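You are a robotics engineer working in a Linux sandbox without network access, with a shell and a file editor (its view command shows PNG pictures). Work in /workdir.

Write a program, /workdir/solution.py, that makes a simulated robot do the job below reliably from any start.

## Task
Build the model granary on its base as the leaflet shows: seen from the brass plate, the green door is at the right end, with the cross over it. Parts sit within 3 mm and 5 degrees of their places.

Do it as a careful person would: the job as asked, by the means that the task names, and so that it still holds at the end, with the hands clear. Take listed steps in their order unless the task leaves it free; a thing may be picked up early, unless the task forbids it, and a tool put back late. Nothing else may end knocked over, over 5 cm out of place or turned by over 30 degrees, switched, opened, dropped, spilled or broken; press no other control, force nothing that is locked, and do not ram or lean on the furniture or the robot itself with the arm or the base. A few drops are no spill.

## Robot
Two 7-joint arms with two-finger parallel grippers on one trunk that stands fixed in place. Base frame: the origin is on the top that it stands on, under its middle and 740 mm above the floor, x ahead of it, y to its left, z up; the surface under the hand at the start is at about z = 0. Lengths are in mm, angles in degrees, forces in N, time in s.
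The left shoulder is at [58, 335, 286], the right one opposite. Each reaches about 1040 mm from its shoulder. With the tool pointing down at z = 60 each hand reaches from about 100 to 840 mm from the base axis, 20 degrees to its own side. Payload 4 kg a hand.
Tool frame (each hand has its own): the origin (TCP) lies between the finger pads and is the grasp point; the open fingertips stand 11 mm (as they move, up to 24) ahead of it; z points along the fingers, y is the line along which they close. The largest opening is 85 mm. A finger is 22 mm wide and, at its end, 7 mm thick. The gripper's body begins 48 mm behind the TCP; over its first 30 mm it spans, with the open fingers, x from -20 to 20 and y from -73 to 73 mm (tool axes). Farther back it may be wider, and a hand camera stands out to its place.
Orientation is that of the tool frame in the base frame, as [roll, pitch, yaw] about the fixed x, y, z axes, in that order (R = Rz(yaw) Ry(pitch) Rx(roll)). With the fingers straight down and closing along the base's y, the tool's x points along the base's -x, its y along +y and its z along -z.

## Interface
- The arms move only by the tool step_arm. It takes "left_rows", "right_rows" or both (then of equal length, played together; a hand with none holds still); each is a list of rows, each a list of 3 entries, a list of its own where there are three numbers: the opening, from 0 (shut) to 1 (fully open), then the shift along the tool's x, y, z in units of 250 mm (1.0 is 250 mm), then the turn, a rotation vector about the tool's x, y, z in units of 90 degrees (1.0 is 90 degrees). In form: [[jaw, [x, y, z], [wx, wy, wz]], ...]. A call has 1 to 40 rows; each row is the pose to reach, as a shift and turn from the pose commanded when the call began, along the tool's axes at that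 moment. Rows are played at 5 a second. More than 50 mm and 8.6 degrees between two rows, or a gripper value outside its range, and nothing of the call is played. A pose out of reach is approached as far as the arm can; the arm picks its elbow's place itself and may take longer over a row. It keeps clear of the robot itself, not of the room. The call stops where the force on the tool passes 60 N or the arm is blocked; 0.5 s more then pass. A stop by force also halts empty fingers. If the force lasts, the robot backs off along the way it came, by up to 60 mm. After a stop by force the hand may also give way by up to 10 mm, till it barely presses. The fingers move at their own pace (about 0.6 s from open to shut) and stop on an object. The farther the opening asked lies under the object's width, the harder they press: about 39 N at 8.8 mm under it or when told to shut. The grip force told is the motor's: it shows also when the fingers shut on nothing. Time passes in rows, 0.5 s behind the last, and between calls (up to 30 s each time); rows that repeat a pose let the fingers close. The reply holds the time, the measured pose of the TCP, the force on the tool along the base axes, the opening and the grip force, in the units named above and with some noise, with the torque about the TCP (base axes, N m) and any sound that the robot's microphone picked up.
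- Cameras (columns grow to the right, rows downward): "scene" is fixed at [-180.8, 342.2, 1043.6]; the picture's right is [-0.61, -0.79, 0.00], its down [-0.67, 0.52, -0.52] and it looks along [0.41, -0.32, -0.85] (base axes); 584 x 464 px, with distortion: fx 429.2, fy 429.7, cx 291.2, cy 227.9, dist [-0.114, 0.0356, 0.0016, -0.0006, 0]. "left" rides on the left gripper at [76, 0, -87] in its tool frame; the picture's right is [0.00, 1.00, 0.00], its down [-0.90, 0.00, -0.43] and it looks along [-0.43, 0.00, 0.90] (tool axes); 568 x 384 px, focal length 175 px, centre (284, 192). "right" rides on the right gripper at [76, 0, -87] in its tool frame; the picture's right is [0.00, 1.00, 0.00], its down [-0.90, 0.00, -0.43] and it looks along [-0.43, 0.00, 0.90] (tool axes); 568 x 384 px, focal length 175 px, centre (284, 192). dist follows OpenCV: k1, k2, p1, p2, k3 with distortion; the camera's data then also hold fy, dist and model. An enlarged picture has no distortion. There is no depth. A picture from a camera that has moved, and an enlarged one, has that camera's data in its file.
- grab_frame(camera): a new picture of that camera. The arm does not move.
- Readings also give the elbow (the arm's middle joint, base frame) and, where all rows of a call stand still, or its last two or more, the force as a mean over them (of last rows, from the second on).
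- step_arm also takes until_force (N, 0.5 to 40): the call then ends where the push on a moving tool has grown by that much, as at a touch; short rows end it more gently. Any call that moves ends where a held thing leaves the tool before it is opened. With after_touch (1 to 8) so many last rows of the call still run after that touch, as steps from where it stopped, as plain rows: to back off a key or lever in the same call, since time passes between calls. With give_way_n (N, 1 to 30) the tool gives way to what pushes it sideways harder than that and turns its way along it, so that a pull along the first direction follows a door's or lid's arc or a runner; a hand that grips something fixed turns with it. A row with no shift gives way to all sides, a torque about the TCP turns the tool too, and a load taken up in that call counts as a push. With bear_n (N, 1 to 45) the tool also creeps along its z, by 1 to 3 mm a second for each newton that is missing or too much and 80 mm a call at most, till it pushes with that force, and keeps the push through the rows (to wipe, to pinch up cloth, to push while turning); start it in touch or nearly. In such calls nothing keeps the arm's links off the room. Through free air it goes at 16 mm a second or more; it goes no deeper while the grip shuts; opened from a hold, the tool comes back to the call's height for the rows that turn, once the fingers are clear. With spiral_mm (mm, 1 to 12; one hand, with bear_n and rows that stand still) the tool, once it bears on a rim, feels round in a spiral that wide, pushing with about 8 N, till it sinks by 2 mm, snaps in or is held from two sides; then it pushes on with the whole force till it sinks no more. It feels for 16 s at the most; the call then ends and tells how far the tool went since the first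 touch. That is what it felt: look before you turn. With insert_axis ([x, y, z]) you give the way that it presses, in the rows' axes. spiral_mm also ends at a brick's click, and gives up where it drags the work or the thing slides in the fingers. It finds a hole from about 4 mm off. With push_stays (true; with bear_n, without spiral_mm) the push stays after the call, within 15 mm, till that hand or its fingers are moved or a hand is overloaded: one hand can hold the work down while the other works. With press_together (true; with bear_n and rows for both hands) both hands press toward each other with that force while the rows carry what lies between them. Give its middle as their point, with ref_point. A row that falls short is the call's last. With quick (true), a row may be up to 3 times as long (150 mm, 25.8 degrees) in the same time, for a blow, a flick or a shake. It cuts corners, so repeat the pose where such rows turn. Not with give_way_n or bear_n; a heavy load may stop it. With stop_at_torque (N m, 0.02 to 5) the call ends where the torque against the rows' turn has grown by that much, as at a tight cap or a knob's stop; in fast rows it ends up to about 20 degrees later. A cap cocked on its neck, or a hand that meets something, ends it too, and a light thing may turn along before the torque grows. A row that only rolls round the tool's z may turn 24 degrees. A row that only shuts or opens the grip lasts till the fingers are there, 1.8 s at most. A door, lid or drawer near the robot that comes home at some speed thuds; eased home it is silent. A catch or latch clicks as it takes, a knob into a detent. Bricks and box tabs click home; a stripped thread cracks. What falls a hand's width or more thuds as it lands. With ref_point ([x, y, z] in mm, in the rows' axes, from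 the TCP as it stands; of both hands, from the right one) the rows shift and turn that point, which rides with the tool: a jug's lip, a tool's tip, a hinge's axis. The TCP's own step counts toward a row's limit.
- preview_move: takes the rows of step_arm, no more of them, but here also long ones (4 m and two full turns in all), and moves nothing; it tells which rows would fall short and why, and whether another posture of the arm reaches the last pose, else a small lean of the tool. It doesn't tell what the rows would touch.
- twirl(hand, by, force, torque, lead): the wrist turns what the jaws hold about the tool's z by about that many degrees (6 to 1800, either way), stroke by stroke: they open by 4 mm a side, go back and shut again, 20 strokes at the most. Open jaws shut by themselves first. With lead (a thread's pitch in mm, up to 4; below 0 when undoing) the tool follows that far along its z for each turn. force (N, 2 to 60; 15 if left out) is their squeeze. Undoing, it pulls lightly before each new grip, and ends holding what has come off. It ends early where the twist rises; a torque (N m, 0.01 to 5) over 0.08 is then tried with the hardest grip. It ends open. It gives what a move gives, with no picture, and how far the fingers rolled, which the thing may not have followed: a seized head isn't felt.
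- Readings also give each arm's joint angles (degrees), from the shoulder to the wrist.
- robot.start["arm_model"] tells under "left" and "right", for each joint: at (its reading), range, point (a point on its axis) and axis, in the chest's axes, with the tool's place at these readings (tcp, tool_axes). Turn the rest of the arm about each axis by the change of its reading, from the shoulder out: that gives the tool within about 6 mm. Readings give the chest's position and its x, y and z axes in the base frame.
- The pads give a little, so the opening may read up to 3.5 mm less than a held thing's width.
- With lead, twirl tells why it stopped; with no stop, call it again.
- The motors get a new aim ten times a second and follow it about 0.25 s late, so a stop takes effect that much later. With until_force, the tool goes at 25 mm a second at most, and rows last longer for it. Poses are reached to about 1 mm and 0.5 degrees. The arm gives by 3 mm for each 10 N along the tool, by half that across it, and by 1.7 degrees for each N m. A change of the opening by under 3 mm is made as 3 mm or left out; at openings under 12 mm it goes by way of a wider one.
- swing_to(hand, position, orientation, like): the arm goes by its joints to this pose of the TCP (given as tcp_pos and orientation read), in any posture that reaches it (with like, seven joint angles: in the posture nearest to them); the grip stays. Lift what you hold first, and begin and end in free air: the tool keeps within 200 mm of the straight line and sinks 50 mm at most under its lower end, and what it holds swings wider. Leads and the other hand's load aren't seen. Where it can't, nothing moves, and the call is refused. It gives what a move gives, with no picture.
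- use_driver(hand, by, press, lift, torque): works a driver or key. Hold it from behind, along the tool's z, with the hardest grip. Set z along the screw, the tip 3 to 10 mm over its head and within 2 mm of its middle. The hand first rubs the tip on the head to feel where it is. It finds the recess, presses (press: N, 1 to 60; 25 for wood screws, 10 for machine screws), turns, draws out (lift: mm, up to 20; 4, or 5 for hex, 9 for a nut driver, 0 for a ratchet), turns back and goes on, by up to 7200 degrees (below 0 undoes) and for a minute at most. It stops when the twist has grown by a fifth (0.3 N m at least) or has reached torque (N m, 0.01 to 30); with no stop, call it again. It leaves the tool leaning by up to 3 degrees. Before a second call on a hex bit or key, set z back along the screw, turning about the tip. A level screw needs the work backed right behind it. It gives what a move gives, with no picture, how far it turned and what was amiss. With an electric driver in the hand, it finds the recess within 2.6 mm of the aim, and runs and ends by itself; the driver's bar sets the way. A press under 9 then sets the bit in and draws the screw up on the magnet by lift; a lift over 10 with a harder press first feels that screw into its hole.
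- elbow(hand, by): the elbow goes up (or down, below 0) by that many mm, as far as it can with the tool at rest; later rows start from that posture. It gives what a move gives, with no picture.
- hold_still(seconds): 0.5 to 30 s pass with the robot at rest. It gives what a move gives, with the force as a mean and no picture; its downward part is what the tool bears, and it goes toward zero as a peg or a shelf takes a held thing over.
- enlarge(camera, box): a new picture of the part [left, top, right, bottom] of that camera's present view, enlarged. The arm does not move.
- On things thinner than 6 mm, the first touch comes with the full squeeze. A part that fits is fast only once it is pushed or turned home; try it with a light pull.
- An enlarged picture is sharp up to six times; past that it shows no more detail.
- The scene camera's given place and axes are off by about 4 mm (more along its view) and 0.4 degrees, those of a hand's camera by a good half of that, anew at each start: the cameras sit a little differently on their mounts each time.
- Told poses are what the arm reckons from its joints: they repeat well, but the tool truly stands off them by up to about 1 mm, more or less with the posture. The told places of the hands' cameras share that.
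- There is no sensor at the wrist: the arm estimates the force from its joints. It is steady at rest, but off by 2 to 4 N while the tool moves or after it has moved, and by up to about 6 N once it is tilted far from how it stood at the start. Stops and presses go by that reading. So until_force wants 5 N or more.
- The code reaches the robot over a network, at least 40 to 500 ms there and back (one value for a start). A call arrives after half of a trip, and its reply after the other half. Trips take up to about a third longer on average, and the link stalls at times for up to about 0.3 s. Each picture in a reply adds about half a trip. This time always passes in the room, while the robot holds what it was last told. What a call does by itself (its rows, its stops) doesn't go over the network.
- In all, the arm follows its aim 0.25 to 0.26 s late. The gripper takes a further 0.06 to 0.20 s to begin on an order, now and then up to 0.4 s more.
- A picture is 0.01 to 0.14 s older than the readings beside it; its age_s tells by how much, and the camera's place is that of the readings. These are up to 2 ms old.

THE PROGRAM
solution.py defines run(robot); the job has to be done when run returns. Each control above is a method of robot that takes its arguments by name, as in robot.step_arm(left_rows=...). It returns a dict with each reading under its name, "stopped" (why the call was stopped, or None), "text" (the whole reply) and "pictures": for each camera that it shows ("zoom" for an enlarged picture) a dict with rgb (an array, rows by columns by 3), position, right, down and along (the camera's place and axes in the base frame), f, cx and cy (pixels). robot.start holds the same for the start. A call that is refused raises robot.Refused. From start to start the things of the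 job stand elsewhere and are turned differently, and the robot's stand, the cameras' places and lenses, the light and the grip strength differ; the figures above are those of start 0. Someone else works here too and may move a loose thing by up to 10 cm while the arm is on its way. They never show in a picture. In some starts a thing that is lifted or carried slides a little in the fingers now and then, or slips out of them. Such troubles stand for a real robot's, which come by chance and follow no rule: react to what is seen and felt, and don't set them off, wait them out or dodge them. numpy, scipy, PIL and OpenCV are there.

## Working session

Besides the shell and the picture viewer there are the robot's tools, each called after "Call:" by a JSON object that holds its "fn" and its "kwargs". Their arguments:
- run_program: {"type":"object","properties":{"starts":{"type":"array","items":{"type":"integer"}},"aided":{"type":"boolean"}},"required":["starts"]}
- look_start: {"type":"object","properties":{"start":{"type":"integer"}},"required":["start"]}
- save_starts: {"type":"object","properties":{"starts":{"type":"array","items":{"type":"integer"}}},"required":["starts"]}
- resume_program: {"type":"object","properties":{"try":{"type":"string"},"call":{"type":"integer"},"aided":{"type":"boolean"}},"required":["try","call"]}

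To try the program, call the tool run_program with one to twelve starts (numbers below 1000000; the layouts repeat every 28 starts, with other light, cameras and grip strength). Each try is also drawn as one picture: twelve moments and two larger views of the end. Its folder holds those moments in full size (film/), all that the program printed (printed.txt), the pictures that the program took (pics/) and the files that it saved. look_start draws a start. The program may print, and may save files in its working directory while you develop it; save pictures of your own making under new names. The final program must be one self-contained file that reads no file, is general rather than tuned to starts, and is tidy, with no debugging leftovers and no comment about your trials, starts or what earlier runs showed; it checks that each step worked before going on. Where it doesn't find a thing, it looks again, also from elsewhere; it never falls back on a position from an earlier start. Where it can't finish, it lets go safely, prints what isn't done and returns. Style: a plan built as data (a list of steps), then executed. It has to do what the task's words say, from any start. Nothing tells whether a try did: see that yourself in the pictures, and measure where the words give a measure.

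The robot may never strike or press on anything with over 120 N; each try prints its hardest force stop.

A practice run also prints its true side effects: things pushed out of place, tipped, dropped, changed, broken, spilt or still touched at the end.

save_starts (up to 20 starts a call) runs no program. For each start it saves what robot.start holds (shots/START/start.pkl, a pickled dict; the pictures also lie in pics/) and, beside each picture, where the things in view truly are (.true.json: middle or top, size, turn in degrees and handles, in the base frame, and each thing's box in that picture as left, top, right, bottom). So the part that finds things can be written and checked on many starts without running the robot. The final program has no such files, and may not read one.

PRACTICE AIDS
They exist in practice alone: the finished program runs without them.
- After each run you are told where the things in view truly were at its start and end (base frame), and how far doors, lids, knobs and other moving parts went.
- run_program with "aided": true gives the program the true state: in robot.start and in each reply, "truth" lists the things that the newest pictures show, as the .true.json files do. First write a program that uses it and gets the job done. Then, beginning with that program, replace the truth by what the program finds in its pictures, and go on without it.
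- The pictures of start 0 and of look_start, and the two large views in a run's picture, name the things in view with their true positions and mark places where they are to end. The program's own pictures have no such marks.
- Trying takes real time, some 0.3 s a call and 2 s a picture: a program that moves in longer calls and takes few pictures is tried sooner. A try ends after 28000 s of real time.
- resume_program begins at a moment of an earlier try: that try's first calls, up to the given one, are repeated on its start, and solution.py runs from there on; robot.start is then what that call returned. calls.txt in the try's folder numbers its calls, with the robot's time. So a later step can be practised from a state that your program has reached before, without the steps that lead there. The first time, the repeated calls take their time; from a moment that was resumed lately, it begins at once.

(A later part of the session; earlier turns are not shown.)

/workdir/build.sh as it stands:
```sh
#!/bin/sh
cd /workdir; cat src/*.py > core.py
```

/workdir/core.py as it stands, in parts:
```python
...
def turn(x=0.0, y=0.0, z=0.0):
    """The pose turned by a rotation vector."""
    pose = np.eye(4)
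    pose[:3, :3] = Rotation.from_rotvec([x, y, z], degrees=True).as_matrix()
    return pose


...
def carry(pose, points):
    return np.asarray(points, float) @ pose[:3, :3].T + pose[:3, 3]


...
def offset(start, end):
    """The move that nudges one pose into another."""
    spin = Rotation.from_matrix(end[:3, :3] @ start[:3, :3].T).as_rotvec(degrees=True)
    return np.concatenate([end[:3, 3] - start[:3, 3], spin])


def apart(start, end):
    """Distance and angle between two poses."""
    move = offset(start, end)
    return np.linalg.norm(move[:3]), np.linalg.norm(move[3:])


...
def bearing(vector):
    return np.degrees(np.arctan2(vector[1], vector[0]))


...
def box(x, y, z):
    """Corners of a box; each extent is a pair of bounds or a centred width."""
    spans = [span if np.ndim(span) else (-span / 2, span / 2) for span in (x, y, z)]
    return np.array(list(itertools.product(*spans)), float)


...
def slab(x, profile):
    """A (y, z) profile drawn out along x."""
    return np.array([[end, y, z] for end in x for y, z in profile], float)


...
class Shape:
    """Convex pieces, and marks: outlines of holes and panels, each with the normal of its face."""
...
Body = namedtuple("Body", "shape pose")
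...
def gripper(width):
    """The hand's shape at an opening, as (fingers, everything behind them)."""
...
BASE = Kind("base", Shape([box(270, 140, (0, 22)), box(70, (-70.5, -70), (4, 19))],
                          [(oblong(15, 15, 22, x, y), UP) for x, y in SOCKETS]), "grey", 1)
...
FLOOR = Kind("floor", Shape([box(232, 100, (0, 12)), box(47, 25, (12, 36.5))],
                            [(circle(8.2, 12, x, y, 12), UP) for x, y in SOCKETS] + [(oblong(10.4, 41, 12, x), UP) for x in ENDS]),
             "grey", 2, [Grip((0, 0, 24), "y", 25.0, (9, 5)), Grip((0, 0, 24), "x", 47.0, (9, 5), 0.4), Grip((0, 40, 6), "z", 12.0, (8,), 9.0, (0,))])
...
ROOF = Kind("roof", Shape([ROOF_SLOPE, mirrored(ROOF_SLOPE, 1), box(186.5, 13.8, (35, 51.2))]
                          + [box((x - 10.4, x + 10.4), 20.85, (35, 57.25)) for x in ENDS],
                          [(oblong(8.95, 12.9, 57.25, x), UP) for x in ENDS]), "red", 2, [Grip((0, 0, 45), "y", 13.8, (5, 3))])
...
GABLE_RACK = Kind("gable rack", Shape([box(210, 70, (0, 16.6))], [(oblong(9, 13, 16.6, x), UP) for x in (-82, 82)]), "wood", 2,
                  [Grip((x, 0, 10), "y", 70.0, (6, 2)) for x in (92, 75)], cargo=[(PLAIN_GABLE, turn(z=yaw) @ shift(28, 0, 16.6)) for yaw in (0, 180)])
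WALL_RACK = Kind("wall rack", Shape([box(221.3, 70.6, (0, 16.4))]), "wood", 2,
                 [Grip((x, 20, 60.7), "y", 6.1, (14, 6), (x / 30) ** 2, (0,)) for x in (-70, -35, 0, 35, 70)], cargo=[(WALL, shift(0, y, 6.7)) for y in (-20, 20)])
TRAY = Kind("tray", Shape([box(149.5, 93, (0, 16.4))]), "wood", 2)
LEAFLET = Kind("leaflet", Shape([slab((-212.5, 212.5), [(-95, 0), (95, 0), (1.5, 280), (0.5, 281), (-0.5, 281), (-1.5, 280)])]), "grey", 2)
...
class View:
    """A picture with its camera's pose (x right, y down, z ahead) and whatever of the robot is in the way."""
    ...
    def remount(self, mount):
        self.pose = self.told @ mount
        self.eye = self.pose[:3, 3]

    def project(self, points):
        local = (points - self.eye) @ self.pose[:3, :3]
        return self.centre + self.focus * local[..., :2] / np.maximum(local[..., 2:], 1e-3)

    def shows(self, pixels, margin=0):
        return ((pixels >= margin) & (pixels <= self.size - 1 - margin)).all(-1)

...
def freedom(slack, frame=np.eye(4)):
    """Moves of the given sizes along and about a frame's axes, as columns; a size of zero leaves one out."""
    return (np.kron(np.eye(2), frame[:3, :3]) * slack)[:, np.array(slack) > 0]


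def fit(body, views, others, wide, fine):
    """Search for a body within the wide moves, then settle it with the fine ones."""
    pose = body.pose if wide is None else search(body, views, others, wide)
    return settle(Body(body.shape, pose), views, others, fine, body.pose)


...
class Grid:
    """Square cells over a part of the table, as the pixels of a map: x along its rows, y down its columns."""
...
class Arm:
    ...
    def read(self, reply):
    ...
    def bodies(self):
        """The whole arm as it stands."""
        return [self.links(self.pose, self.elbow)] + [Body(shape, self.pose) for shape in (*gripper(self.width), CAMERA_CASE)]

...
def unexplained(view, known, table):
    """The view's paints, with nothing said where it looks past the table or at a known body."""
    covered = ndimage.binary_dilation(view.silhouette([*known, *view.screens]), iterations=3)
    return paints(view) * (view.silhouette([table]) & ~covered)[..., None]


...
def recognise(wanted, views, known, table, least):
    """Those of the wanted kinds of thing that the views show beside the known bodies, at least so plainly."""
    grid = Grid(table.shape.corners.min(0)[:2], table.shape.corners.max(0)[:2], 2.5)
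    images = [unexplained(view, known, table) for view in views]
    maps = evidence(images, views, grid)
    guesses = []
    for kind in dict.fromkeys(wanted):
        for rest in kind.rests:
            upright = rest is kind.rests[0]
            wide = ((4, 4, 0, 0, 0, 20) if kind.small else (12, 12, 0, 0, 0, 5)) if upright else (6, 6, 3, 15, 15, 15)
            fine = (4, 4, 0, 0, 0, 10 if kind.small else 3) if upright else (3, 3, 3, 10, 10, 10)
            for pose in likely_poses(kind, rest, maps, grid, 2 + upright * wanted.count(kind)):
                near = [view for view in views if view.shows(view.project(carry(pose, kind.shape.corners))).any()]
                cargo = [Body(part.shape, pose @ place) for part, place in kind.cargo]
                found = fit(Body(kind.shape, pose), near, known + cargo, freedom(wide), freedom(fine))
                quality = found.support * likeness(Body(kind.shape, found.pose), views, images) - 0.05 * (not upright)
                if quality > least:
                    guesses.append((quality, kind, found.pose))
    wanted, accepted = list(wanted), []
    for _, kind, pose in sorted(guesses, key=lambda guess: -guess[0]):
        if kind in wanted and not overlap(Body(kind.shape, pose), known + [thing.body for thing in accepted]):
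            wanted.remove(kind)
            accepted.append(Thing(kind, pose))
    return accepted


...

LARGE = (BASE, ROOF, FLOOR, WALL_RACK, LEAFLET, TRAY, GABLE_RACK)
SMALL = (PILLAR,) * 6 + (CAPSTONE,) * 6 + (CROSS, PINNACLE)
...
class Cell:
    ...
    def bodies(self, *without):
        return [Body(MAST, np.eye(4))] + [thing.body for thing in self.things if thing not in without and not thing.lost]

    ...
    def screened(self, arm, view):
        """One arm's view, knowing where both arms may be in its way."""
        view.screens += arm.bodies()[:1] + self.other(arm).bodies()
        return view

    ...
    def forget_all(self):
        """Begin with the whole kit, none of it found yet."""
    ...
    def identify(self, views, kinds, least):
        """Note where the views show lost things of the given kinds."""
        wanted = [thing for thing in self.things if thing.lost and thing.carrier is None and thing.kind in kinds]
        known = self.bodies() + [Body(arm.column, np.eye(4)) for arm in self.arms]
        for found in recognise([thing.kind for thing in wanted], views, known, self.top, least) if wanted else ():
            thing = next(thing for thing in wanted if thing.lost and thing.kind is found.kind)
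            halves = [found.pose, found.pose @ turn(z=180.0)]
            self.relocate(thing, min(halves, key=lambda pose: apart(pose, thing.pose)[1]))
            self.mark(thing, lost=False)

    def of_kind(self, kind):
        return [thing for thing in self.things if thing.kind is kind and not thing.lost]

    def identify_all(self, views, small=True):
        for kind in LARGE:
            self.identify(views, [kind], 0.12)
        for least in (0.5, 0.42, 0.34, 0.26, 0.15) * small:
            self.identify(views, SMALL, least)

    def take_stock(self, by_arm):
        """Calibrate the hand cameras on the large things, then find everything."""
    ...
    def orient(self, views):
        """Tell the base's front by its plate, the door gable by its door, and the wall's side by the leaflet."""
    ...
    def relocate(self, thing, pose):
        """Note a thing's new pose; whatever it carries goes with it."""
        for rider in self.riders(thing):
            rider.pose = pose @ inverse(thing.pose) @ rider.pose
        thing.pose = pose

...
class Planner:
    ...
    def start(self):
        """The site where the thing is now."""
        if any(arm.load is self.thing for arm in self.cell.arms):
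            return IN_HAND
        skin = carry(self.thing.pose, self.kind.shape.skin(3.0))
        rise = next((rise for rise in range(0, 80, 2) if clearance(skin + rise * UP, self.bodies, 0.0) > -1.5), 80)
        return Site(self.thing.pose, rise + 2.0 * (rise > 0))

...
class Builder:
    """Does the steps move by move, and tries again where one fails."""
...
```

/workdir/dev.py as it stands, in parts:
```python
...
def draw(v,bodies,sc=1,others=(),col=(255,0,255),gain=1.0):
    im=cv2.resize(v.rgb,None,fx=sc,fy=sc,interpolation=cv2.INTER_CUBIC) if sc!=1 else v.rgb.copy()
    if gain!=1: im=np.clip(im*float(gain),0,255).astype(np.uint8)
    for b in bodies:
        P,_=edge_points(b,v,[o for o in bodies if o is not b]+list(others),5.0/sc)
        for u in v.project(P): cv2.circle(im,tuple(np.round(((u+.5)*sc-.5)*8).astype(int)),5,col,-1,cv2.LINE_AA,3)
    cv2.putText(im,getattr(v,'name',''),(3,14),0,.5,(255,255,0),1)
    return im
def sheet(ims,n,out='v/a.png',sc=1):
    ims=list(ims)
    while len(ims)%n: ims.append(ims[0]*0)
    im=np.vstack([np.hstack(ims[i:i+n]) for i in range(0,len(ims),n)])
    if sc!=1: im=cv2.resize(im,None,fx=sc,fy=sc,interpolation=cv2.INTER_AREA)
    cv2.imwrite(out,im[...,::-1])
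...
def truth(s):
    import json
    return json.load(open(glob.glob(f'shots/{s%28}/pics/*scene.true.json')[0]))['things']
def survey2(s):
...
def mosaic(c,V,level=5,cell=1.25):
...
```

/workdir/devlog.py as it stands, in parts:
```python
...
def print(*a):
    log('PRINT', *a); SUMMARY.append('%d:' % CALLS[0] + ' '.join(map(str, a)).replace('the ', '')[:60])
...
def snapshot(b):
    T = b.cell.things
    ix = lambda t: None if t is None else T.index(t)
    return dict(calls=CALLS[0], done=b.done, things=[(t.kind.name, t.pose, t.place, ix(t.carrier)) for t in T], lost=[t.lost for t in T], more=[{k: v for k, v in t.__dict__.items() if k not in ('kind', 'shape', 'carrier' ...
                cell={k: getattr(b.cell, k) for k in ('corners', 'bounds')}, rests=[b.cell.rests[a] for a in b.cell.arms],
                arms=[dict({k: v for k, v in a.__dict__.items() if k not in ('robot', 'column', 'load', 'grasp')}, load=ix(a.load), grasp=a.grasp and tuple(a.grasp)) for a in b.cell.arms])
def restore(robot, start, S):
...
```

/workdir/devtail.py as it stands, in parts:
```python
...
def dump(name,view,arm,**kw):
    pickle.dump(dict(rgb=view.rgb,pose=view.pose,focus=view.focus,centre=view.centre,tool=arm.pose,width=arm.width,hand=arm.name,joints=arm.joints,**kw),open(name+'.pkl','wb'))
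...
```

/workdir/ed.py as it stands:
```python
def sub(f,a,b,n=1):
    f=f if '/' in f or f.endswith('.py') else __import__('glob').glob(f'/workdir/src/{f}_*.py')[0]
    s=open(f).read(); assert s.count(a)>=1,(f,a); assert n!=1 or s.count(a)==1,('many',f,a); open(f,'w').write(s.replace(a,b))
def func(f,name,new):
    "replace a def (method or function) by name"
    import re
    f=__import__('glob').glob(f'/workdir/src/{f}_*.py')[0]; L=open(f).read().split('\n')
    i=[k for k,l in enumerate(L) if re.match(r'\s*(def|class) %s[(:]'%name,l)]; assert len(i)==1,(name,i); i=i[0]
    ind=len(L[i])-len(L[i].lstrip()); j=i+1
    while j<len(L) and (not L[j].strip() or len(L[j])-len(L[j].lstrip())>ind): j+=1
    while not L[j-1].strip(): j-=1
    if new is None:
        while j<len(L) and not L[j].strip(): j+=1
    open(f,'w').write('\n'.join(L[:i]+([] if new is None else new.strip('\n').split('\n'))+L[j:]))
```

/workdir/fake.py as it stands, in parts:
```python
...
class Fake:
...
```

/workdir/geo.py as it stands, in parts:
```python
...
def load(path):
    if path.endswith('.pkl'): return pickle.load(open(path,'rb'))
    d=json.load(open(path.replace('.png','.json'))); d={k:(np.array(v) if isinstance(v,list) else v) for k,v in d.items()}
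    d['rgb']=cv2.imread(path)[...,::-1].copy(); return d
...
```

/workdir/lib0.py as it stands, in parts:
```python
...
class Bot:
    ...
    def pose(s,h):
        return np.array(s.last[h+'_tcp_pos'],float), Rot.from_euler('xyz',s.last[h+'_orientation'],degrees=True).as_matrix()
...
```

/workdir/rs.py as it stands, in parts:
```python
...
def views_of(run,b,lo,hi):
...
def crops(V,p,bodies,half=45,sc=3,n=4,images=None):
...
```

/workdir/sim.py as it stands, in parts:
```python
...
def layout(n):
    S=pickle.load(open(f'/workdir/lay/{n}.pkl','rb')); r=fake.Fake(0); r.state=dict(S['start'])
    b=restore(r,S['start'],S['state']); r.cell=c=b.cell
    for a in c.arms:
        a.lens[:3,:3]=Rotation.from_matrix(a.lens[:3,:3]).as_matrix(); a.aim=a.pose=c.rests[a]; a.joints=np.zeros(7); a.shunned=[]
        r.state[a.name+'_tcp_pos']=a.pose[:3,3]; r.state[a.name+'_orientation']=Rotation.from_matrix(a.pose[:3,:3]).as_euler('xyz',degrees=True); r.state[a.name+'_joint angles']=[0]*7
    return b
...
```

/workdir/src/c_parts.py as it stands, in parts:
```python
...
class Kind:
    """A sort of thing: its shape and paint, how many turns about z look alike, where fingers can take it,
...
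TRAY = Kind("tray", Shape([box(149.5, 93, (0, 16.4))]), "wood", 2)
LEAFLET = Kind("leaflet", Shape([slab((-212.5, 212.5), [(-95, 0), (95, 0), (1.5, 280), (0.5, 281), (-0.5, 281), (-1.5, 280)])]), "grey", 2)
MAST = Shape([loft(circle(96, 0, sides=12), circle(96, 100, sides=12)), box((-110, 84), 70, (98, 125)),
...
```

View /workdir/v/a.png

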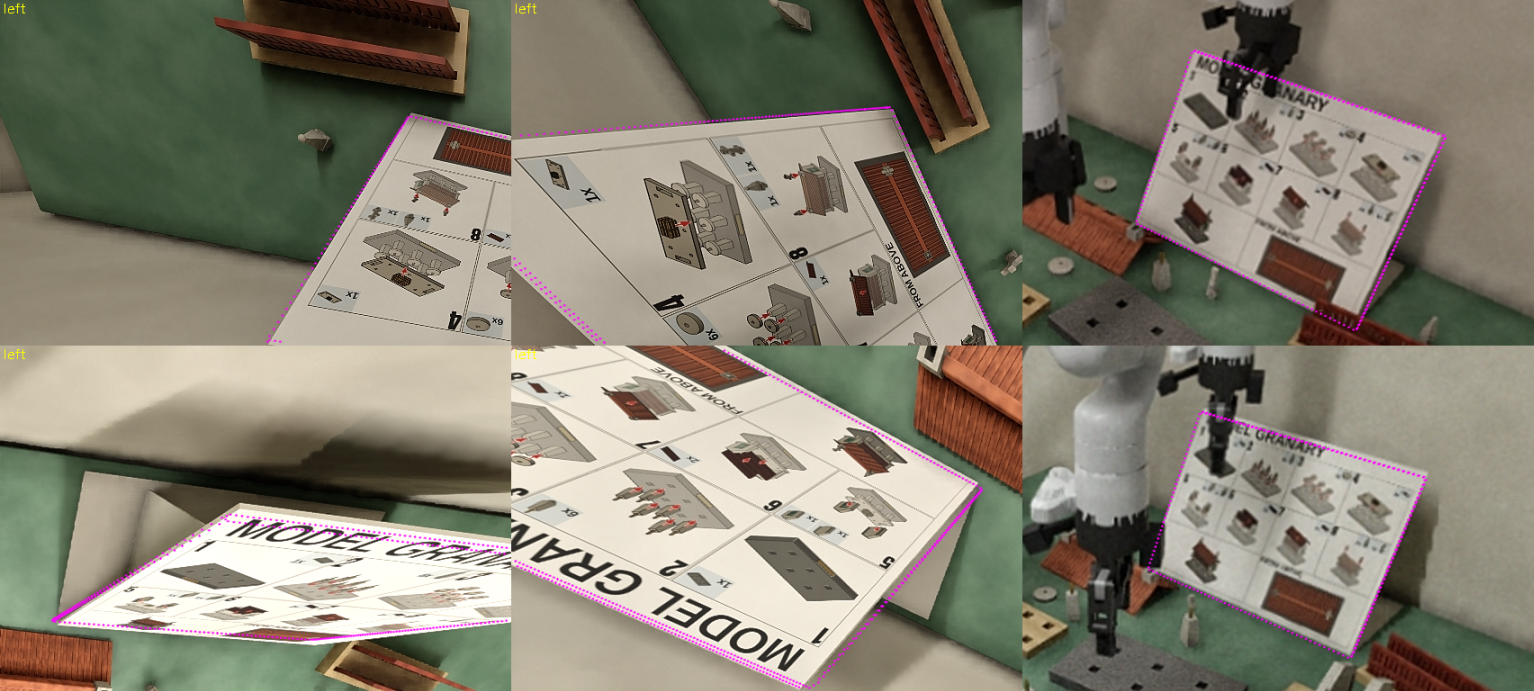

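```bash
cd /workdir; export OMP_NUM_THREADS=1; ls runs/*/survey2.pkl | sed 's/.*start//;s/\/.*//' | tr '\n' ' '; cat > t39.py <<'E'
from dg import *
def shp(ang,ln=302):
    t=np.radians(ang); return dev.Shape([slab((-212.5,212.5),[(-95,0),(-92,0),(-92+ln*np.cos(t),ln*np.sin(t)),(-95+ln*np.cos(t),ln*np.sin(t))])])
for s in sorted({int(f.split('start')[1].split('/')[0]) for f in glob.glob('runs/*/survey2.pkl')}):
    b=layout(s); c=b.cell; L=c.of_kind(LEAFLET)[0]
    r,c2,W=dev.survey2(s); V=[]
    for a,a2 in zip(c.arms,c2.arms):
        for v in W[a2]:
            v.remount(a.mount); V.append(v)
    P=L.pose
    if (P[:3,1]@P[:3,3])<0: P=P@turn(z=180)
    best=[]
    for ang in range(54,82,2):
        f=dev.fit(dev.Body(shp(ang),P),V,[],None,freedom((2,2,0,0,0,.5))); best.append((round(float(f.support),2),ang))
    v=dev.View(r.start['pictures']['scene']); b2=[]
    for ang in range(54,82,2):
        f=dev.fit(dev.Body(shp(ang),P),[v],[],freedom((10,10,0,0,0,0)),freedom((2,2,0,0,0,.5))); b2.append((round(float(f.support),2),ang))
    print(s,sorted(best)[::-1][:4],sorted(b2)[::-1][:2])
E
python t39.py
```

```text
0 10 11 13 15 2 22 23 24 26 27 7 0 [(0.49, 60), (0.45, 58), (0.43, 62), (0.39, 56)] [(0.44, 68), (0.39, 54)]
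2 [(0.35, 60), (0.31, 58), (0.3, 56), (0.29, 66)] [(0.39, 80), (0.33, 78)]
7 [(0.49, 62), (0.38, 64), (0.37, 66), (0.37, 60)] [(0.29, 64), (0.26, 68)]
10 [(0.37, 60), (0.37, 56), (0.37, 54), (0.33, 66)] [(0.29, 70), (0.28, 76)]
11 [(0.37, 62), (0.36, 64), (0.33, 66), (0.33, 60)] [(0.69, 62), (0.67, 60)]
13 [(0.53, 60), (0.41, 62), (0.39, 58), (0.39, 56)] [(0.46, 70), (0.44, 68)]
15 [(0.37, 62), (0.37, 60), (0.34, 64), (0.32, 66)] [(0.25, 62), (0.24, 72)]
22 [(0.4, 62), (0.38, 60), (0.33, 66), (0.33, 64)] [(0.67, 60), (0.66, 62)]
23 [(0.33, 62), (0.33, 60), (0.31, 66), (0.31, 64)] [(0.71, 56), (0.7, 54)]
24 [(0.47, 60), (0.46, 62), (0.44, 58), (0.43, 56)] [(0.74, 64), (0.7, 66)]
26 [(0.44, 60), (0.36, 62), (0.33, 66), (0.33, 54)] [(0.56, 58), (0.54, 56)]
27 [(0.42, 62), (0.37, 64), (0.37, 60), (0.37, 58)] [(0.64, 60), (0.54, 62)]
```

```bash
cd /workdir; export OMP_NUM_THREADS=1; cat > t39.py <<'E'
from dg import *
def shp(ang,ln,D,w,th,ft):
    t=np.radians(ang); c,s=np.cos(t),np.sin(t)
    return dev.Shape([slab((-w,w),[(-95,ft),(-95+th/s,ft),(-95+ln*c+th*s,ft+ln*s-th*c),(-95+ln*c,ft+ln*s)]),box((-w,w),(-95,D),(0,ft))])
ims=[]
for s in (22,24,7,13):
    b=layout(s); c=b.cell; L=c.of_kind(LEAFLET)[0]
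    r,c2,W=dev.survey2(s); V=[]
    for a,a2 in zip(c.arms,c2.arms):
        for v in W[a2]:
            v.remount(a.mount); V.append(v)
    P=L.pose
    if (P[:3,1]@P[:3,3])<0: P=P@turn(z=180)
    print(s,'rim gap',(c.rims-c.outward@P[:2,3]).round())
    par,body,M=dev.ba(shp,dict(ang=61,ln=300,D=70,w=212.5,th=4,ft=4),P,V,fixed=('th','ft'),reaches=(16,10,6,4))
    sc=[v.shows(v.project(carry(P,[[x,y,z] for x in (-212,212) for y,z in ((-30,250),(-60,100),(60,0))])),10).sum() for v in V]
    for k in np.argsort(sc)[::-1][:2 if s in(22,7) else 1]: ims.append(dev.draw(V[k],[body],gain=1.2))
dev.sheet(ims,3,sc=.9)
E
python t39.py
```

```text
22 rim gap [683. 755. 687. 112.]
{'ang': 59.97, 'ln': 300.9, 'D': 71.31, 'w': 210.32, 'th': 4.0, 'ft': 4.0}
pose [647.23 111.4    0.  ] [  0.     0.   -31.19] medres 0.37 view offs rms 0.18
24 rim gap [ 99. 690. 750. 666.]
{'ang': 59.91, 'ln': 300.86, 'D': 70.0, 'w': 210.85, 'th': 4.0, 'ft': 4.0}
pose [567.38 372.85   0.  ] [0.  0.  3.4] medres 0.36 view offs rms 0.21
7 rim gap [677. 750. 696. 103.]
{'ang': 60.45, 'ln': 304.68, 'D': 78.71, 'w': 211.96, 'th': 4.0, 'ft': 4.0}
pose [660.69 247.72   0.  ] [  0.     0.   -87.89] medres 0.34 view offs rms 0.25
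13 rim gap [705. 735. 674. 126.]
{'ang': 60.12, 'ln': 300.09, 'D': 64.46, 'w': 209.58, 'th': 4.0, 'ft': 4.0}
pose [672.64 -51.96   0.  ] [  0.     0.   -75.43] medres 0.42 view offs rms 0.1
```

View /workdir/v/a.png

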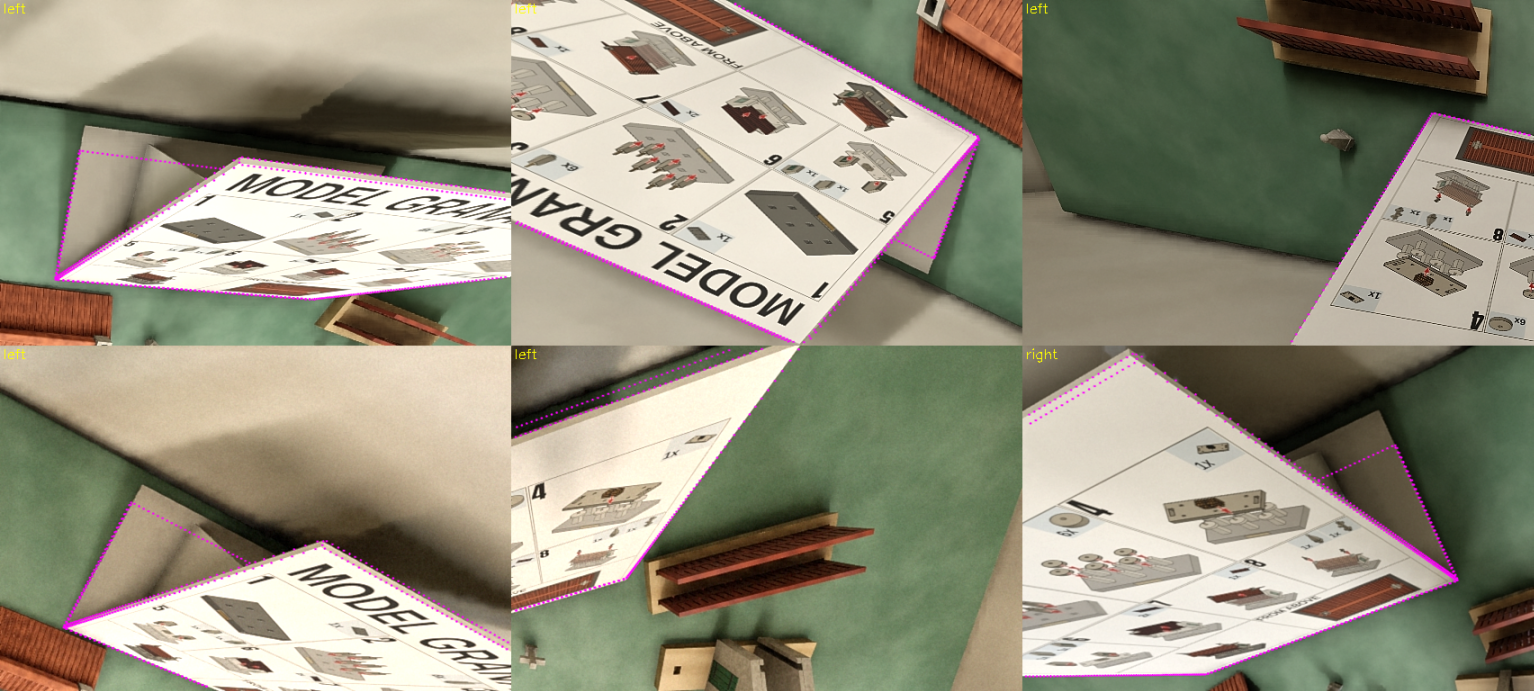

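```bash
cd /workdir; export OMP_NUM_THREADS=1; cat mklay.py; python - <<'E'
from ed import *
s=open('src/c_parts.py').read()
i=s.index('LEAFLET = '); j=s.index('\n',i)
s=s[:i]+'''LEAFLET = Kind("leaflet", Shape([box(421, 190, (0, 4)), slab((-210.5, 210.5), [(-95, 4), (-90, 4), (59, 262), (55, 264.5)]),
                                 slab((-150, 150), [(-90, 4), (75, 4), (57, 258)])]), "grey", 1)'''+s[j:]
open('src/c_parts.py','w').write(s)
E
sh build.sh; cat > t39.py <<'E'
from dg import *
for s in map(int,sys.argv[1:]):
    b=layout(s); c=b.cell; L=c.of_kind(LEAFLET)[0]
    r,c2,W=dev.survey2(s); V=[]
    for a,a2 in zip(c.arms,c2.arms):
        for v in W[a2]: v.tint=a.tint; V.append(v)
    P=L.pose
    if (P[:3,1]@P[:3,3])<0: P=P@turn(z=180)
    c2.forget_all(); t=time.time(); c2.identify_all(V,False); l=c2.of_kind(dev.LEAFLET)
    print(s,l and offset(P,l[0].pose)[[0,1,5]],[t.kind.name for t in c2.things if t.lost and not t.kind.small],'%.0fs'%(time.time()-t),l and dev.fit(l[0].body,V,c2.bodies(l[0]),None,freedom((2,2,0,0,0,1)))[1:],flush=True)
E
python t39.py 0 10 11 13 15 2 & python t39.py 22 23 24 26 27 7; wait
```

```text
"collect the first state of each layout into lay/"
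from rs import *
os.makedirs('lay',exist_ok=True)
for d in sorted(glob.glob('runs/*_start*')):
    n=int(d.split('start')[1])%28; f=sorted(glob.glob(d+'/states/*making_room.pkl')+glob.glob(d+'/states/*pillar_1.pkl'))
    if f and 'lost' in (S:=pickle.load(open(f[0],'rb'))): pickle.dump(dict(start=pickle.load(open(d+'/start.pkl','rb')),state=S),open(f'lay/{n}.pkl','wb'))
import dev
for n in (7,10,13,22,23,24,26,27):
    if not os.path.exists(f'lay/{n}.pkl'):
        D=pickle.load(open(sorted(glob.glob(f'runs/*_start{n}/survey2.pkl'))[-1],'rb'))
        r=fake.Fake(n); r.start=D['start']; r.state=dict(r.start); b=Builder(r); c=r.cell=b.cell; W={a:[] for a in c.arms}
        for d in D['views']:
            P=d['pose']; v=View(dict(rgb=d['rgb'],right=P[:3,0],down=P[:3,1],along=P[:3,2],position=P[:3,3],f=d['focus'],cx=d['centre'][0]+.5,cy=d['centre'][1]+.5),np.eye(4),[Body(s,d['tool']) for s in gripper(d['width'])])
            for a,(p,e,w) in zip(c.arms,d['arms']): a.pose,a.elbow,a.width=p,e,w
            arm=[a for a in c.arms if a.name==d['hand']][0]; W[arm].append(c.screened(arm,v))
        c.first_survey=lambda: W; b.prepare()
        pickle.dump(dict(start=D['start'],state=snapshot(b)),open(f'lay/{n}.pkl','wb')); print(n,[t.kind.name for t in c.things if t.lost])
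0 [ 0.81 -5.3  -0.61] [] 9s (np.float64(0.5856016948778963), 1681)
22 [-1.22 -8.04 -0.52] [] 11s (np.float64(0.5446296323473292), 2314)
10 [-2.86 -3.88  0.25] [] 7s (np.float64(0.5356612680024292), 1818)
23 [-4.98 -1.73  0.13] [] 7s (np.float64(0.508724648859669), 2343)
11 [ -4.96 -87.01   0.35] [] 7s (np.float64(0.3981695940719428), 1464)
24 [-59.99  -5.45  -0.34] [] 7s (np.float64(0.4628745018894365), 1701)
13 [-2.96  2.44  0.47] [] 7s (np.float64(0.6328108563531807), 1761)
26 [ 1.84 -7.78  0.4 ] [] 6s (np.float64(0.3590024853513757), 1996)
15 [  -3.08   -2.49 -179.23] [] 7s (np.float64(0.3288626520261636), 2192)
27 [] ['leaflet'] 7s []
2 [  -4.08    1.23 -179.85] [] 8s (np.float64(0.2856790356947091), 1796)
7 [-15.7   81.24   0.41] [] 7s (np.float64(0.3287321395189657), 2049)
```

```bash
cd /workdir; export OMP_NUM_THREADS=1; python - <<'E'
from ed import *
s=open('src/c_parts.py').read()
i=s.index('LEAFLET = '); j=s.index('MAST =',i)
s=s[:i]+'''LEAFLET = Kind("leaflet", Shape([slab((-211, 211), [(-96, 0), (95, 0), (95, 4), (60, 262), (55, 264.5), (-96, 3)])]), "grey", 2, rests=[turn(z=180)])\n'''+s[j:]
open('src/c_parts.py','w').write(s)
sub('g','upright = rest is kind.rests[0]','upright = rest[2, 2] > 0.99')
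E
sh build.sh; python t39.py 0 10 11 13 15 2 & python t39.py 22 23 24 26 27 7; wait
```

```text
0 [ 0.92 -5.1  -0.7 ] [] 9s (np.float64(0.6224789571027657), 1060)
22 [-0.62 -7.49 -0.83] [] 12s (np.float64(0.5704930953578486), 1546)
10 [-0.44 -1.2   0.37] [] 8s (np.float64(0.5150687622655894), 1221)
23 [-4.78 -2.06  0.11] [] 8s (np.float64(0.46920094891745506), 1523)
11 [-9.95 -2.72  0.63] [] 8s (np.float64(0.6116444088771286), 1170)
24 [-1.98 -0.97 -0.52] [] 8s (np.float64(0.5441389999312634), 1015)
13 [-2.55  3.38  0.38] [] 8s (np.float64(0.6356090031122493), 1088)
26 [ 0.01  1.97 -0.26] [] 7s (np.float64(0.5642532290311276), 1340)
15 [  -5.76   -3.46 -179.86] [] 8s (np.float64(0.19497296598232813), 1433)
27 [-98.99 130.    89.48] [] 8s (np.float64(0.26541257380027056), 924)
7 [-12.21   1.89   0.13] [] 7s (np.float64(0.5289592529456657), 1638)
2 [ -3.04   1.51 179.99] [] 9s (np.float64(0.2844414614348267), 1258)
```

```bash
cd /workdir; export OMP_NUM_THREADS=1; cat > t40.py <<'E'
from dg import *
import core
_l=core.likeness; _f=core.fit; last=[]
def f(body,*a):
    r=_f(body,*a); last[:]=body,r; return r
def l(body,*a):
    r=_l(body,*a)
    if body.shape is core.LEAFLET.shape: print('  ',offset(P,last[0].pose)[[0,1,5]].round(),offset(P,body.pose)[[0,1,5]].round(),'su %.2f li %.2f'%(last[1].support,r))
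    return r
core.fit=f; core.likeness=l; ims=[]
for s in map(int,sys.argv[1:]):
    b=layout(s); c=b.cell; L=c.of_kind(LEAFLET)[0]
    r,c2,W=dev.survey2(s); V=[]
    for a,a2 in zip(c.arms,c2.arms):
        for v in W[a2]: v.tint=a.tint; V.append(v)
    P=L.pose
    if (P[:3,1]@P[:3,3])<0: P=P@turn(z=180)
    print(s,P[:3,3],bearing(P[:,1]))
    c2.forget_all(); t=time.time(); c2.identify_all(V,False); l=c2.of_kind(dev.LEAFLET)
    v=dev.View(r.start['pictures']['scene']); ims.append(dev.draw(v,[dev.Body(dev.LEAFLET.shape,P)]))
dev.sheet(ims,3,sc=.8)
E
python t40.py 15 27 2
```

```text
15 [672.48  -0.84   0.  ] -5.909306688487748
   [  -0.   -3. -179.] [   1.   -2. -180.] su 0.28 li 0.67
   [  -8. -115. -179.] [ -13. -113. -180.] su 0.26 li 0.47
   [117.  92. -99.] [104.  89. -99.] su 0.19 li 0.59
   [-1. 15.  1.] [-6. -3.  0.] su 0.51 li 0.94
   [ -8. -98.   1.] [-10. -92.   0.] su 0.27 li 0.63
   [112.  99.  86.] [117.  84.  90.] su 0.16 li 0.66
27 [631.03 274.34   0.  ] 84.32651303245865
   [  3. -13.   6.] [2. 4. 1.] su 0.40 li 0.95
   [113.  33.  31.] [123.  31.  33.] su 0.15 li 0.64
   [-113.  119.   91.] [-101.  130.   90.] su 0.28 li 0.67
   [-1. -4.  1.] [-0. -4. -0.] su 0.50 li 0.91
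   [ 101.   63. -154.] [ 101.   55. -157.] su 0.16 li 0.69
   [-98. 122. -94.] [-99. 130. -91.] su 0.31 li 0.74
2 [682.52 145.17   0.  ] -11.4696406908398
   [  2.   5. 176.] [ -3.   4. 180.] su 0.28 li 0.64
   [  32. -109. -159.] [  42. -110. -160.] su 0.19 li 0.73
   [ 54. 108. 166.] [ 64.  92. 168.] su 0.18 li 0.56
   [-6.  3.  1.] [-3.  2. -0.] su 0.51 li 0.96
   [  23. -111.   31.] [  15. -103.   33.] su 0.16 li 0.66
   [ 33. 116.  -9.] [ 31. 111. -12.] su 0.17 li 0.59
```

View /workdir/v/a.png

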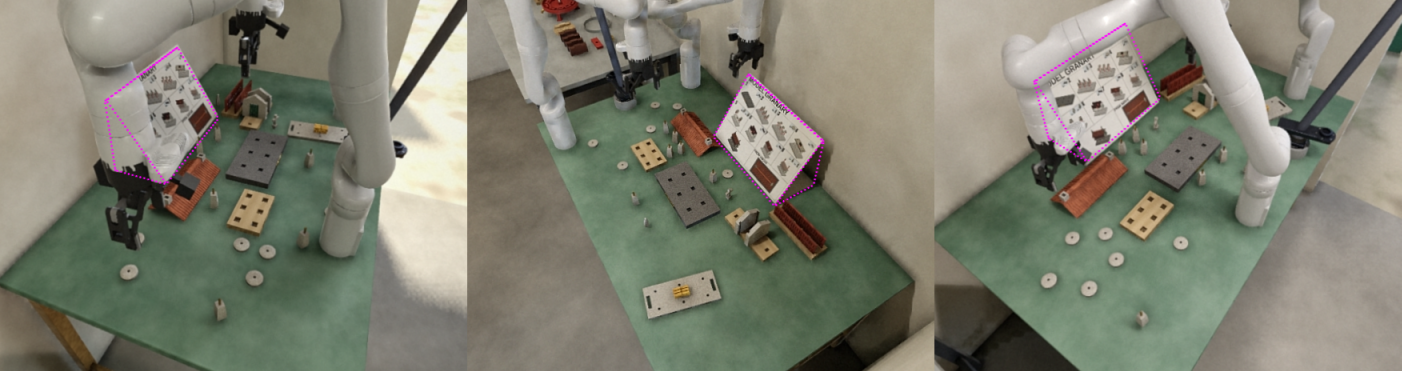

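```bash
cd /workdir; export OMP_NUM_THREADS=1; python - <<'E'
from ed import *
sub('h','''            halves = [found.pose, found.pose @ turn(z=180.0)]
            self.relocate(thing, min(halves, key=lambda pose: apart(pose, thing.pose)[1]))
''','''            reversed_ = (thing.kind is BASE or thing.kind.cargo) and apart(found.pose, thing.pose)[1] > 90.0
            self.relocate(thing, found.pose @ turn(z=180.0 if reversed_ else 0.0))
''')
E
sh build.sh; sed -i 's/    v=dev.View(r.start/    print([(t.kind.name,t.pose[:2,3].round(),[u.pose[:2,3].round() for u in c.things if u.kind.name==t.kind.name][:1]) for t in c2.things if not t.lost]); v=dev.View(r.start/' t40.py; python t40.py 27 | tail -1
```

```text
[('base', array([597., -78.]), [array([595., -81.])]), ('roof', array([358., 142.]), [array([357., 139.])]), ('floor', array([ 909., -322.]), [array([ 905., -321.])]), ('wall rack', array([724., 207.]), [array([963., 135.])]), ('leaflet', array([532., 404.]), [array([631., 274.])]), ('tray', array([341., -88.]), [array([342., -91.])]), ('gable rack', array([958., 139.]), [array([874.,  -2.])]), ('wall', array([722., 187.]), [array([962., 115.])]), ('wall', array([726., 227.]), [array([962., 115.])]), ('plain gable', array([986., 137.]), [array([902.,  -2.])]), ('plain gable', array([930., 140.]), [array([902.,  -2.])])]
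```

```bash
cd /workdir; export OMP_NUM_THREADS=1; python - <<'E'
from ed import *
sub('h','LARGE = (BASE, ROOF, FLOOR, WALL_RACK, LEAFLET, TRAY, GABLE_RACK)','LARGE = (LEAFLET, BASE, ROOF, FLOOR, WALL_RACK, TRAY, GABLE_RACK)')
E
sh build.sh; cat > reg.py <<'E'
"regression of the first survey on stored views: reg.py N.. [-w: rewrite lay]"
from rs import *
import rs
def stored(n):
    runs=[d for d in sorted(glob.glob('runs/*_start*')) if int(d.split('start')[1])==n and os.path.exists(d+'/views') and (glob.glob(d+'/states/*making_room.pkl')+glob.glob(d+'/states/*pillar_1.pkl'))]
    runs=[d for d in runs if len(glob.glob(d+'/views/00[0-5]*.pkl'))>8]
    r=fake.Fake(0)
    if runs:
        d=runs[-1]; hi=int(sorted(glob.glob(d+'/states/*.pkl'))[0].split('/')[-1][:4]); r.start=pickle.load(open(d+'/start.pkl','rb')); r.state=dict(r.start); b=Builder(r); r.cell=b.cell
        return b,views_of(d[5:],b,0,hi),d
    D=pickle.load(open(sorted(glob.glob(f'runs/*_start{n}/survey2.pkl'))[-1],'rb'))
    r.start=D['start']; r.state=dict(r.start); b=Builder(r); c=r.cell=b.cell; W={a:[] for a in c.arms}
    for d in D['views']:
        P=d['pose']; v=View(dict(rgb=d['rgb'],right=P[:3,0],down=P[:3,1],along=P[:3,2],position=P[:3,3],f=d['focus'],cx=d['centre'][0]+.5,cy=d['centre'][1]+.5),np.eye(4),[Body(s,d['tool']) for s in gripper(d['width'])])
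        for a,(p,e,w) in zip(c.arms,d['arms']): a.pose,a.elbow,a.width=p,e,w
        arm=[a for a in c.arms if a.name==d['hand']][0]; v.name=d['hand']; W[arm].append(c.screened(arm,v))
    return b,W,'survey2'
rs.fit=rs._fit
if __name__=='__main__':
  for n in [int(a) for a in sys.argv[1:] if a[0]!='-']:
    b,W,d=stored(n); c=b.cell; t=time.time(); V=sum(W.values(),[]); c.take_stock(W)
    try: c.look_round=lambda *a: {}; c.orient(V)
    except Trouble as e: print(e)
    b.built['base'],=c.of_kind(BASE)
    old=pickle.load(open(f'lay/{n%28}.pkl','rb'))['state']; out=[]
    for th in c.things:
        cand=[np.linalg.norm(p[:3,3]-th.pose[:3,3]) for (k,p,_,_),l in zip(old['things'],old['lost']) if k==th.kind.name and not l]
        if th.lost: out.append('LOST '+th.kind.name)
        elif min(cand+[999])>(14 if th.kind is LEAFLET else 4): out.append('%s %.0f'%(th.kind.name,min(cand+[999])))
    L=c.of_kind(LEAFLET)
    print(n,d,len(V),'%.0fs'%(time.time()-t),out,L and (c.outward[(c.bounds<c.rims)]@L[0].pose[:2,1]).round(2),flush=True)
    if '-w' in sys.argv: pickle.dump(dict(start=b.cell.arms[0].robot.start,state=snapshot(b)),open(f'lay2/{n}.pkl','wb'))
E
mkdir -p lay2; (python reg.py $(seq 0 2 27) -w > /tmp/r0 2>&1 &) ; (python reg.py $(seq 1 2 27) -w > /tmp/r1 2>&1 &); sleep 240; cat /tmp/r0 /tmp/r1
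```

```text
0 runs/016_start0 30 27s [] [1.]
2 runs/016_start2 30 30s ['capstone 8', 'pinnacle 999'] [1.]
4 runs/017_start4 30 25s [] [1.]
6 runs/019_start6 30 24s ['capstone 9', 'capstone 8'] [1.]
8 runs/017_start8 30 21s ['capstone 9'] [1.]
10 runs/019_start10 30 25s ['capstone 8'] [1.]
12 runs/019_start12 30 25s [] [1.]
14 runs/017_start14 30 26s [] [1.]
16 runs/017_start16 30 26s [] [1.]
1 runs/016_start1 30 29s ['capstone 8'] [1.]
3 runs/016_start3 30 25s ['capstone 8'] [1.]
5 runs/017_start5 30 28s ['capstone 10'] [1.]
7 runs/019_start7 30 24s ['capstone 9'] [1.]
9 runs/017_start9 30 19s ['capstone 8'] [1.]
11 runs/016_start11 30 22s ['capstone 8'] [1.]
13 runs/019_start13 30 26s ['capstone 8'] [1.]
15 runs/016_start15 30 27s ['capstone 8'] [1.]
17 runs/019_start17 30 26s ['capstone 8'] [1.]
```

```bash
cd /workdir; sleep 100; tail -n 5 /tmp/r0 /tmp/r1; grep -h SLIP runs/01[6-9]*/log.txt | wc -l; for r in runs/01[6-9]_*; do grep -H -E "SLIP| found " $r/log.txt | sed 's/runs.//; s/.log.txt//; s/  */ /g' | cut -c1-150; done
```

```text
==> /tmp/r0 <==
16 runs/017_start16 30 26s [] [1.]
18 runs/019_start18 30 27s ['capstone 9', 'capstone 9'] [1.]
20 runs/019_start20 30 25s [] [1.]
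22 survey2 30 30s ['capstone 9', 'capstone 9'] [1.]
24 survey2 30 22s ['capstone 8'] [1.]

==> /tmp/r1 <==
17 runs/019_start17 30 26s ['capstone 8'] [1.]
19 runs/019_start19 30 22s [] [1.]
21 runs/019_start21 30 24s ['capstone 8'] [1.]
23 runs/019_start23 30 30s ['capstone 8', 'LOST pinnacle'] [1.]
25 runs/019_start25 30 26s ['leaflet 167'] [1.]
14
016_start0:[309 377s] SLIP capstone at [381.09 7.63 126.31] width 31.7
016_start0:[325 389s] found capstone [380.91 48. 0. ] up [0. 0. 1.] lost []
016_start15:[91 164s] SLIP pillar at [238.64 82.16 59.42] width 10.8
016_start15:[108 188s] found pillar [231.02 72.94 0. ] up [0. 0. 1.] lost []
016_start2:[89 126s] SLIP pillar at [249.13 280.62 58.77] width 10.8
016_start2:[108 144s] found pillar [231.8 310.11 12.43] up [-0.84 0.54 -0.06] lost []
017_start16:[682 1102s] found pinnacle [ 684.36 -398.41 0. ] up [0. 0. 1.] lost []
017_start18:[204 269s] SLIP pillar at [315.19 25.46 59.77] width 10.5
017_start18:[224 298s] found pillar [251.79 111.57 11.42] up [-0.89 0.46 -0.04] lost []
017_start18:[369 479s] SLIP capstone at [245.82 212.1 159.76] width 32.0
017_start18:[388 504s] found capstone [247.07 205.37 0. ] up [0. 0. 1.] lost []
017_start18:[406 528s] SLIP capstone at [343.94 81.2 125.55] width 31.6
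017_start18:[423 551s] found capstone [309.59 128.57 0. ] up [0. 0. 1.] lost []
017_start18:[714 916s] found base [ 389.47 -277.61 0. ] up [0. 0. 1.] lost []
017_start5:[177 253s] SLIP pillar at [356.7 9.3 37.33] width 10.4
017_start5:[196 279s] found pillar [356.16 9.82 0. ] up [0. 0. 1.] lost []
017_start5:[546 731s] SLIP plain gable at [ 488.71 -509.93 136.06] width 6.8
019_start13:[149 282s] SLIP pillar at [334.3 -80.09 58.81] width 10.5
019_start18:[267 332s] SLIP pillar at [169.57 134.45 29.93] width 11.2
019_start18:[288 358s] found pillar [168.36 133.06 0. ] up [0. 0. 1.] lost []
019_start20:[227 288s] SLIP pillar at [258.98 65.01 129.23] width 11.6
019_start20:[250 319s] found pillar [264.76 105.5 12.5 ] up [ 1. -0.02 -0.08] lost []
019_start20:[381 500s] found capstone [360.85 -74.37 0. ] up [0. 0. 1.] lost []
019_start20:[574 697s] SLIP capstone at [383.87 181.77 125.43] width 30.8
019_start20:[595 727s] found capstone [372.31 219.79 0. ] up [0. 0. 1.] lost []
019_start20:[652 792s] SLIP floor at [ 8. -519.33 120.28] width 15.7
019_start20:[671 811s] found floor [ 7.57 -519.55 0. ] up [0. 0. 1.] lost []
019_start21:[675 805s] SLIP wall at [351.82 71.62 200.69] width 0.0grep: runs/017_start17/log.txt: No such file or directory
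grep: runs/017_start19/log.txt: No such file or directory
grep: runs/017_start6/log.txt: No such file or directory
grep: runs/018_start0/log.txt: No such file or directory
```

```bash
cd /workdir; export OMP_NUM_THREADS=1; tail -n 1 /tmp/r0 /tmp/r1; cat > t41.py <<'E'
from reg import *
import dev
ims=[]
for n in (25,23):
    b,W,d=stored(n); V=sum(W.values(),[]); S=pickle.load(open(f'lay2/{n}.pkl','rb')); b2=restore(fake.Fake(0),S['start'],S['state']); c=b2.cell
    for a,a2 in zip(W,c.arms):
        for v in W[a]: v.remount(a2.mount); v.tint=a2.tint
    v=View(S['start']['pictures']['scene']); ims.append(cv2.resize(dev.draw(v,c.bodies(),sc=1),(540,430)))
    if n==23:
        print([(t['name'],t['centre']) for t in dev.truth(23) if 'pinn' in t['name']])
        m=dev.mosaic(c,V,level=15,cell=1.5); print(m.shape); ims.append(cv2.resize(m,(540,430)))
dev.sheet(ims,3)
E
python t41.py
```

```text
==> /tmp/r0 <==
24 survey2 30 22s ['capstone 8'] [1.]

==> /tmp/r1 <==
27 survey2 30 25s ['capstone 9'] [1.]
[]
(658, 967, 3)
```

View /workdir/v/a.png

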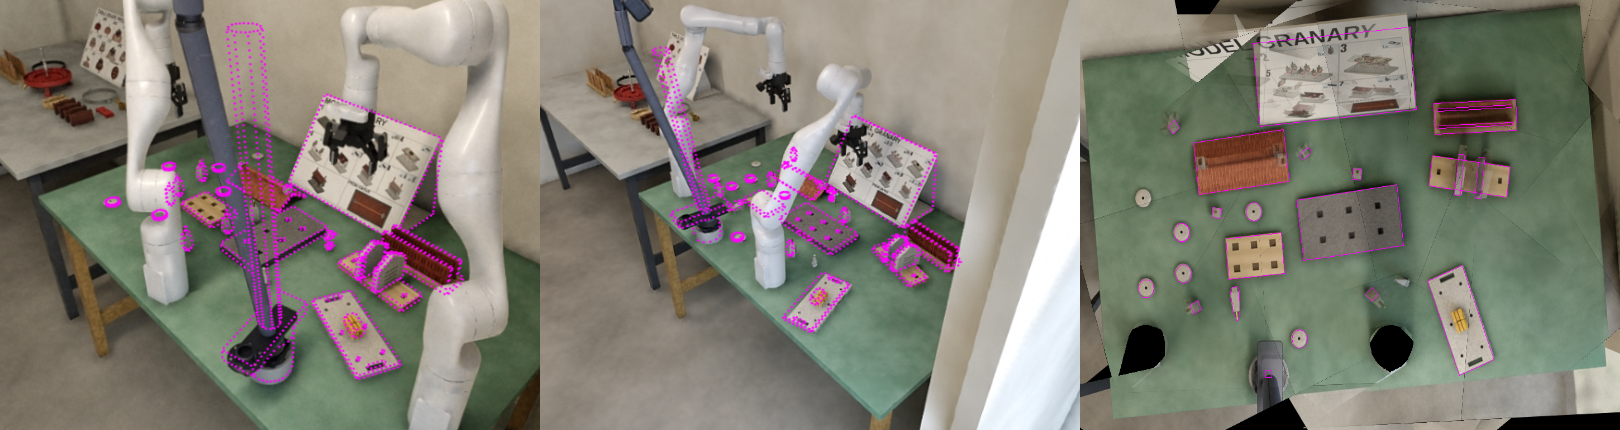

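```bash
cd /workdir; export OMP_NUM_THREADS=1; tail -n 1 /tmp/r0; cat > t41.py <<'E'
from reg import *
import dev
n=23
b,W,d=stored(n); V=sum(W.values(),[]); S=pickle.load(open(f'lay2/{n}.pkl','rb')); b2=restore(fake.Fake(0),S['start'],S['state']); c=b2.cell
for a,a2 in zip(W,c.arms):
    for v in W[a]: v.remount(a2.mount); v.tint=a2.tint
_l=rs.likeness; _f=rs.fit; last=[]
def f(body,*a):
    r=_f(body,*a); last[:]=body,r; return r
def l(body,*a):
    r=_l(body,*a); print('  ',last[0].pose[:3,3],body.pose[:3,3],body.pose[2,2].round(2),'su %.2f li %.2f'%(last[1].support,r)); return r
rs.fit=f; rs.likeness=l
c.identify(V,SMALL,.15)
g=Grid(c.corners.min(0),c.corners.max(0),1.5); p=np.array([c.corners[:,0].max()-283*658/430*1.5,c.corners[:,1].max()-(1403-1080)*967/540*1.5,20]); print(p)
known=c.bodies()+[Body(a.column,np.eye(4)) for a in c.arms]
ims=crops(V,p,[],half=40,sc=2); im2=crops(V,p,[],half=40,sc=2,images=[unexplained(v,known,c.top)/100 for v in V])
dev.sheet(ims+im2,len(ims))
E
python t41.py
```

```text
26 survey2 30 23s [] [1.]
   [408.52 323.72   0.  ] [414.74 321.56   0.  ] 1.0 su 0.23 li 0.42
   [ 128.21 -918.69    0.  ] [ 127.72 -918.01    0.  ] 1.0 su 0.07 li 0.54
   [ 148.21 -916.19    0.  ] [ 147.21 -912.29    0.  ] 1.0 su 0.06 li 0.51
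   [396.24 315.74  10.31] [396.37 313.22   8.82] -0.24 su 0.25 li 0.54
   [  96.18 -924.99   10.31] [  95.   -924.48    9.72] -0.18 su 0.13 li 0.65
   [420.39 350.26   4.53] [420.44 351.69   3.8 ] 0.12 su 0.28 li 0.40
   [385.99 349.67   4.53] [386.6  350.9    4.37] 0.32 su 0.29 li 0.53
   [418.68 346.85   2.1 ] [420.62 348.07   1.19] 0.56 su 0.27 li 0.50
   [386.   342.09   2.1 ] [386.17 340.31   0.83] 0.47 su 0.27 li 0.51
[ 207.99 -360.99   20.  ]
```

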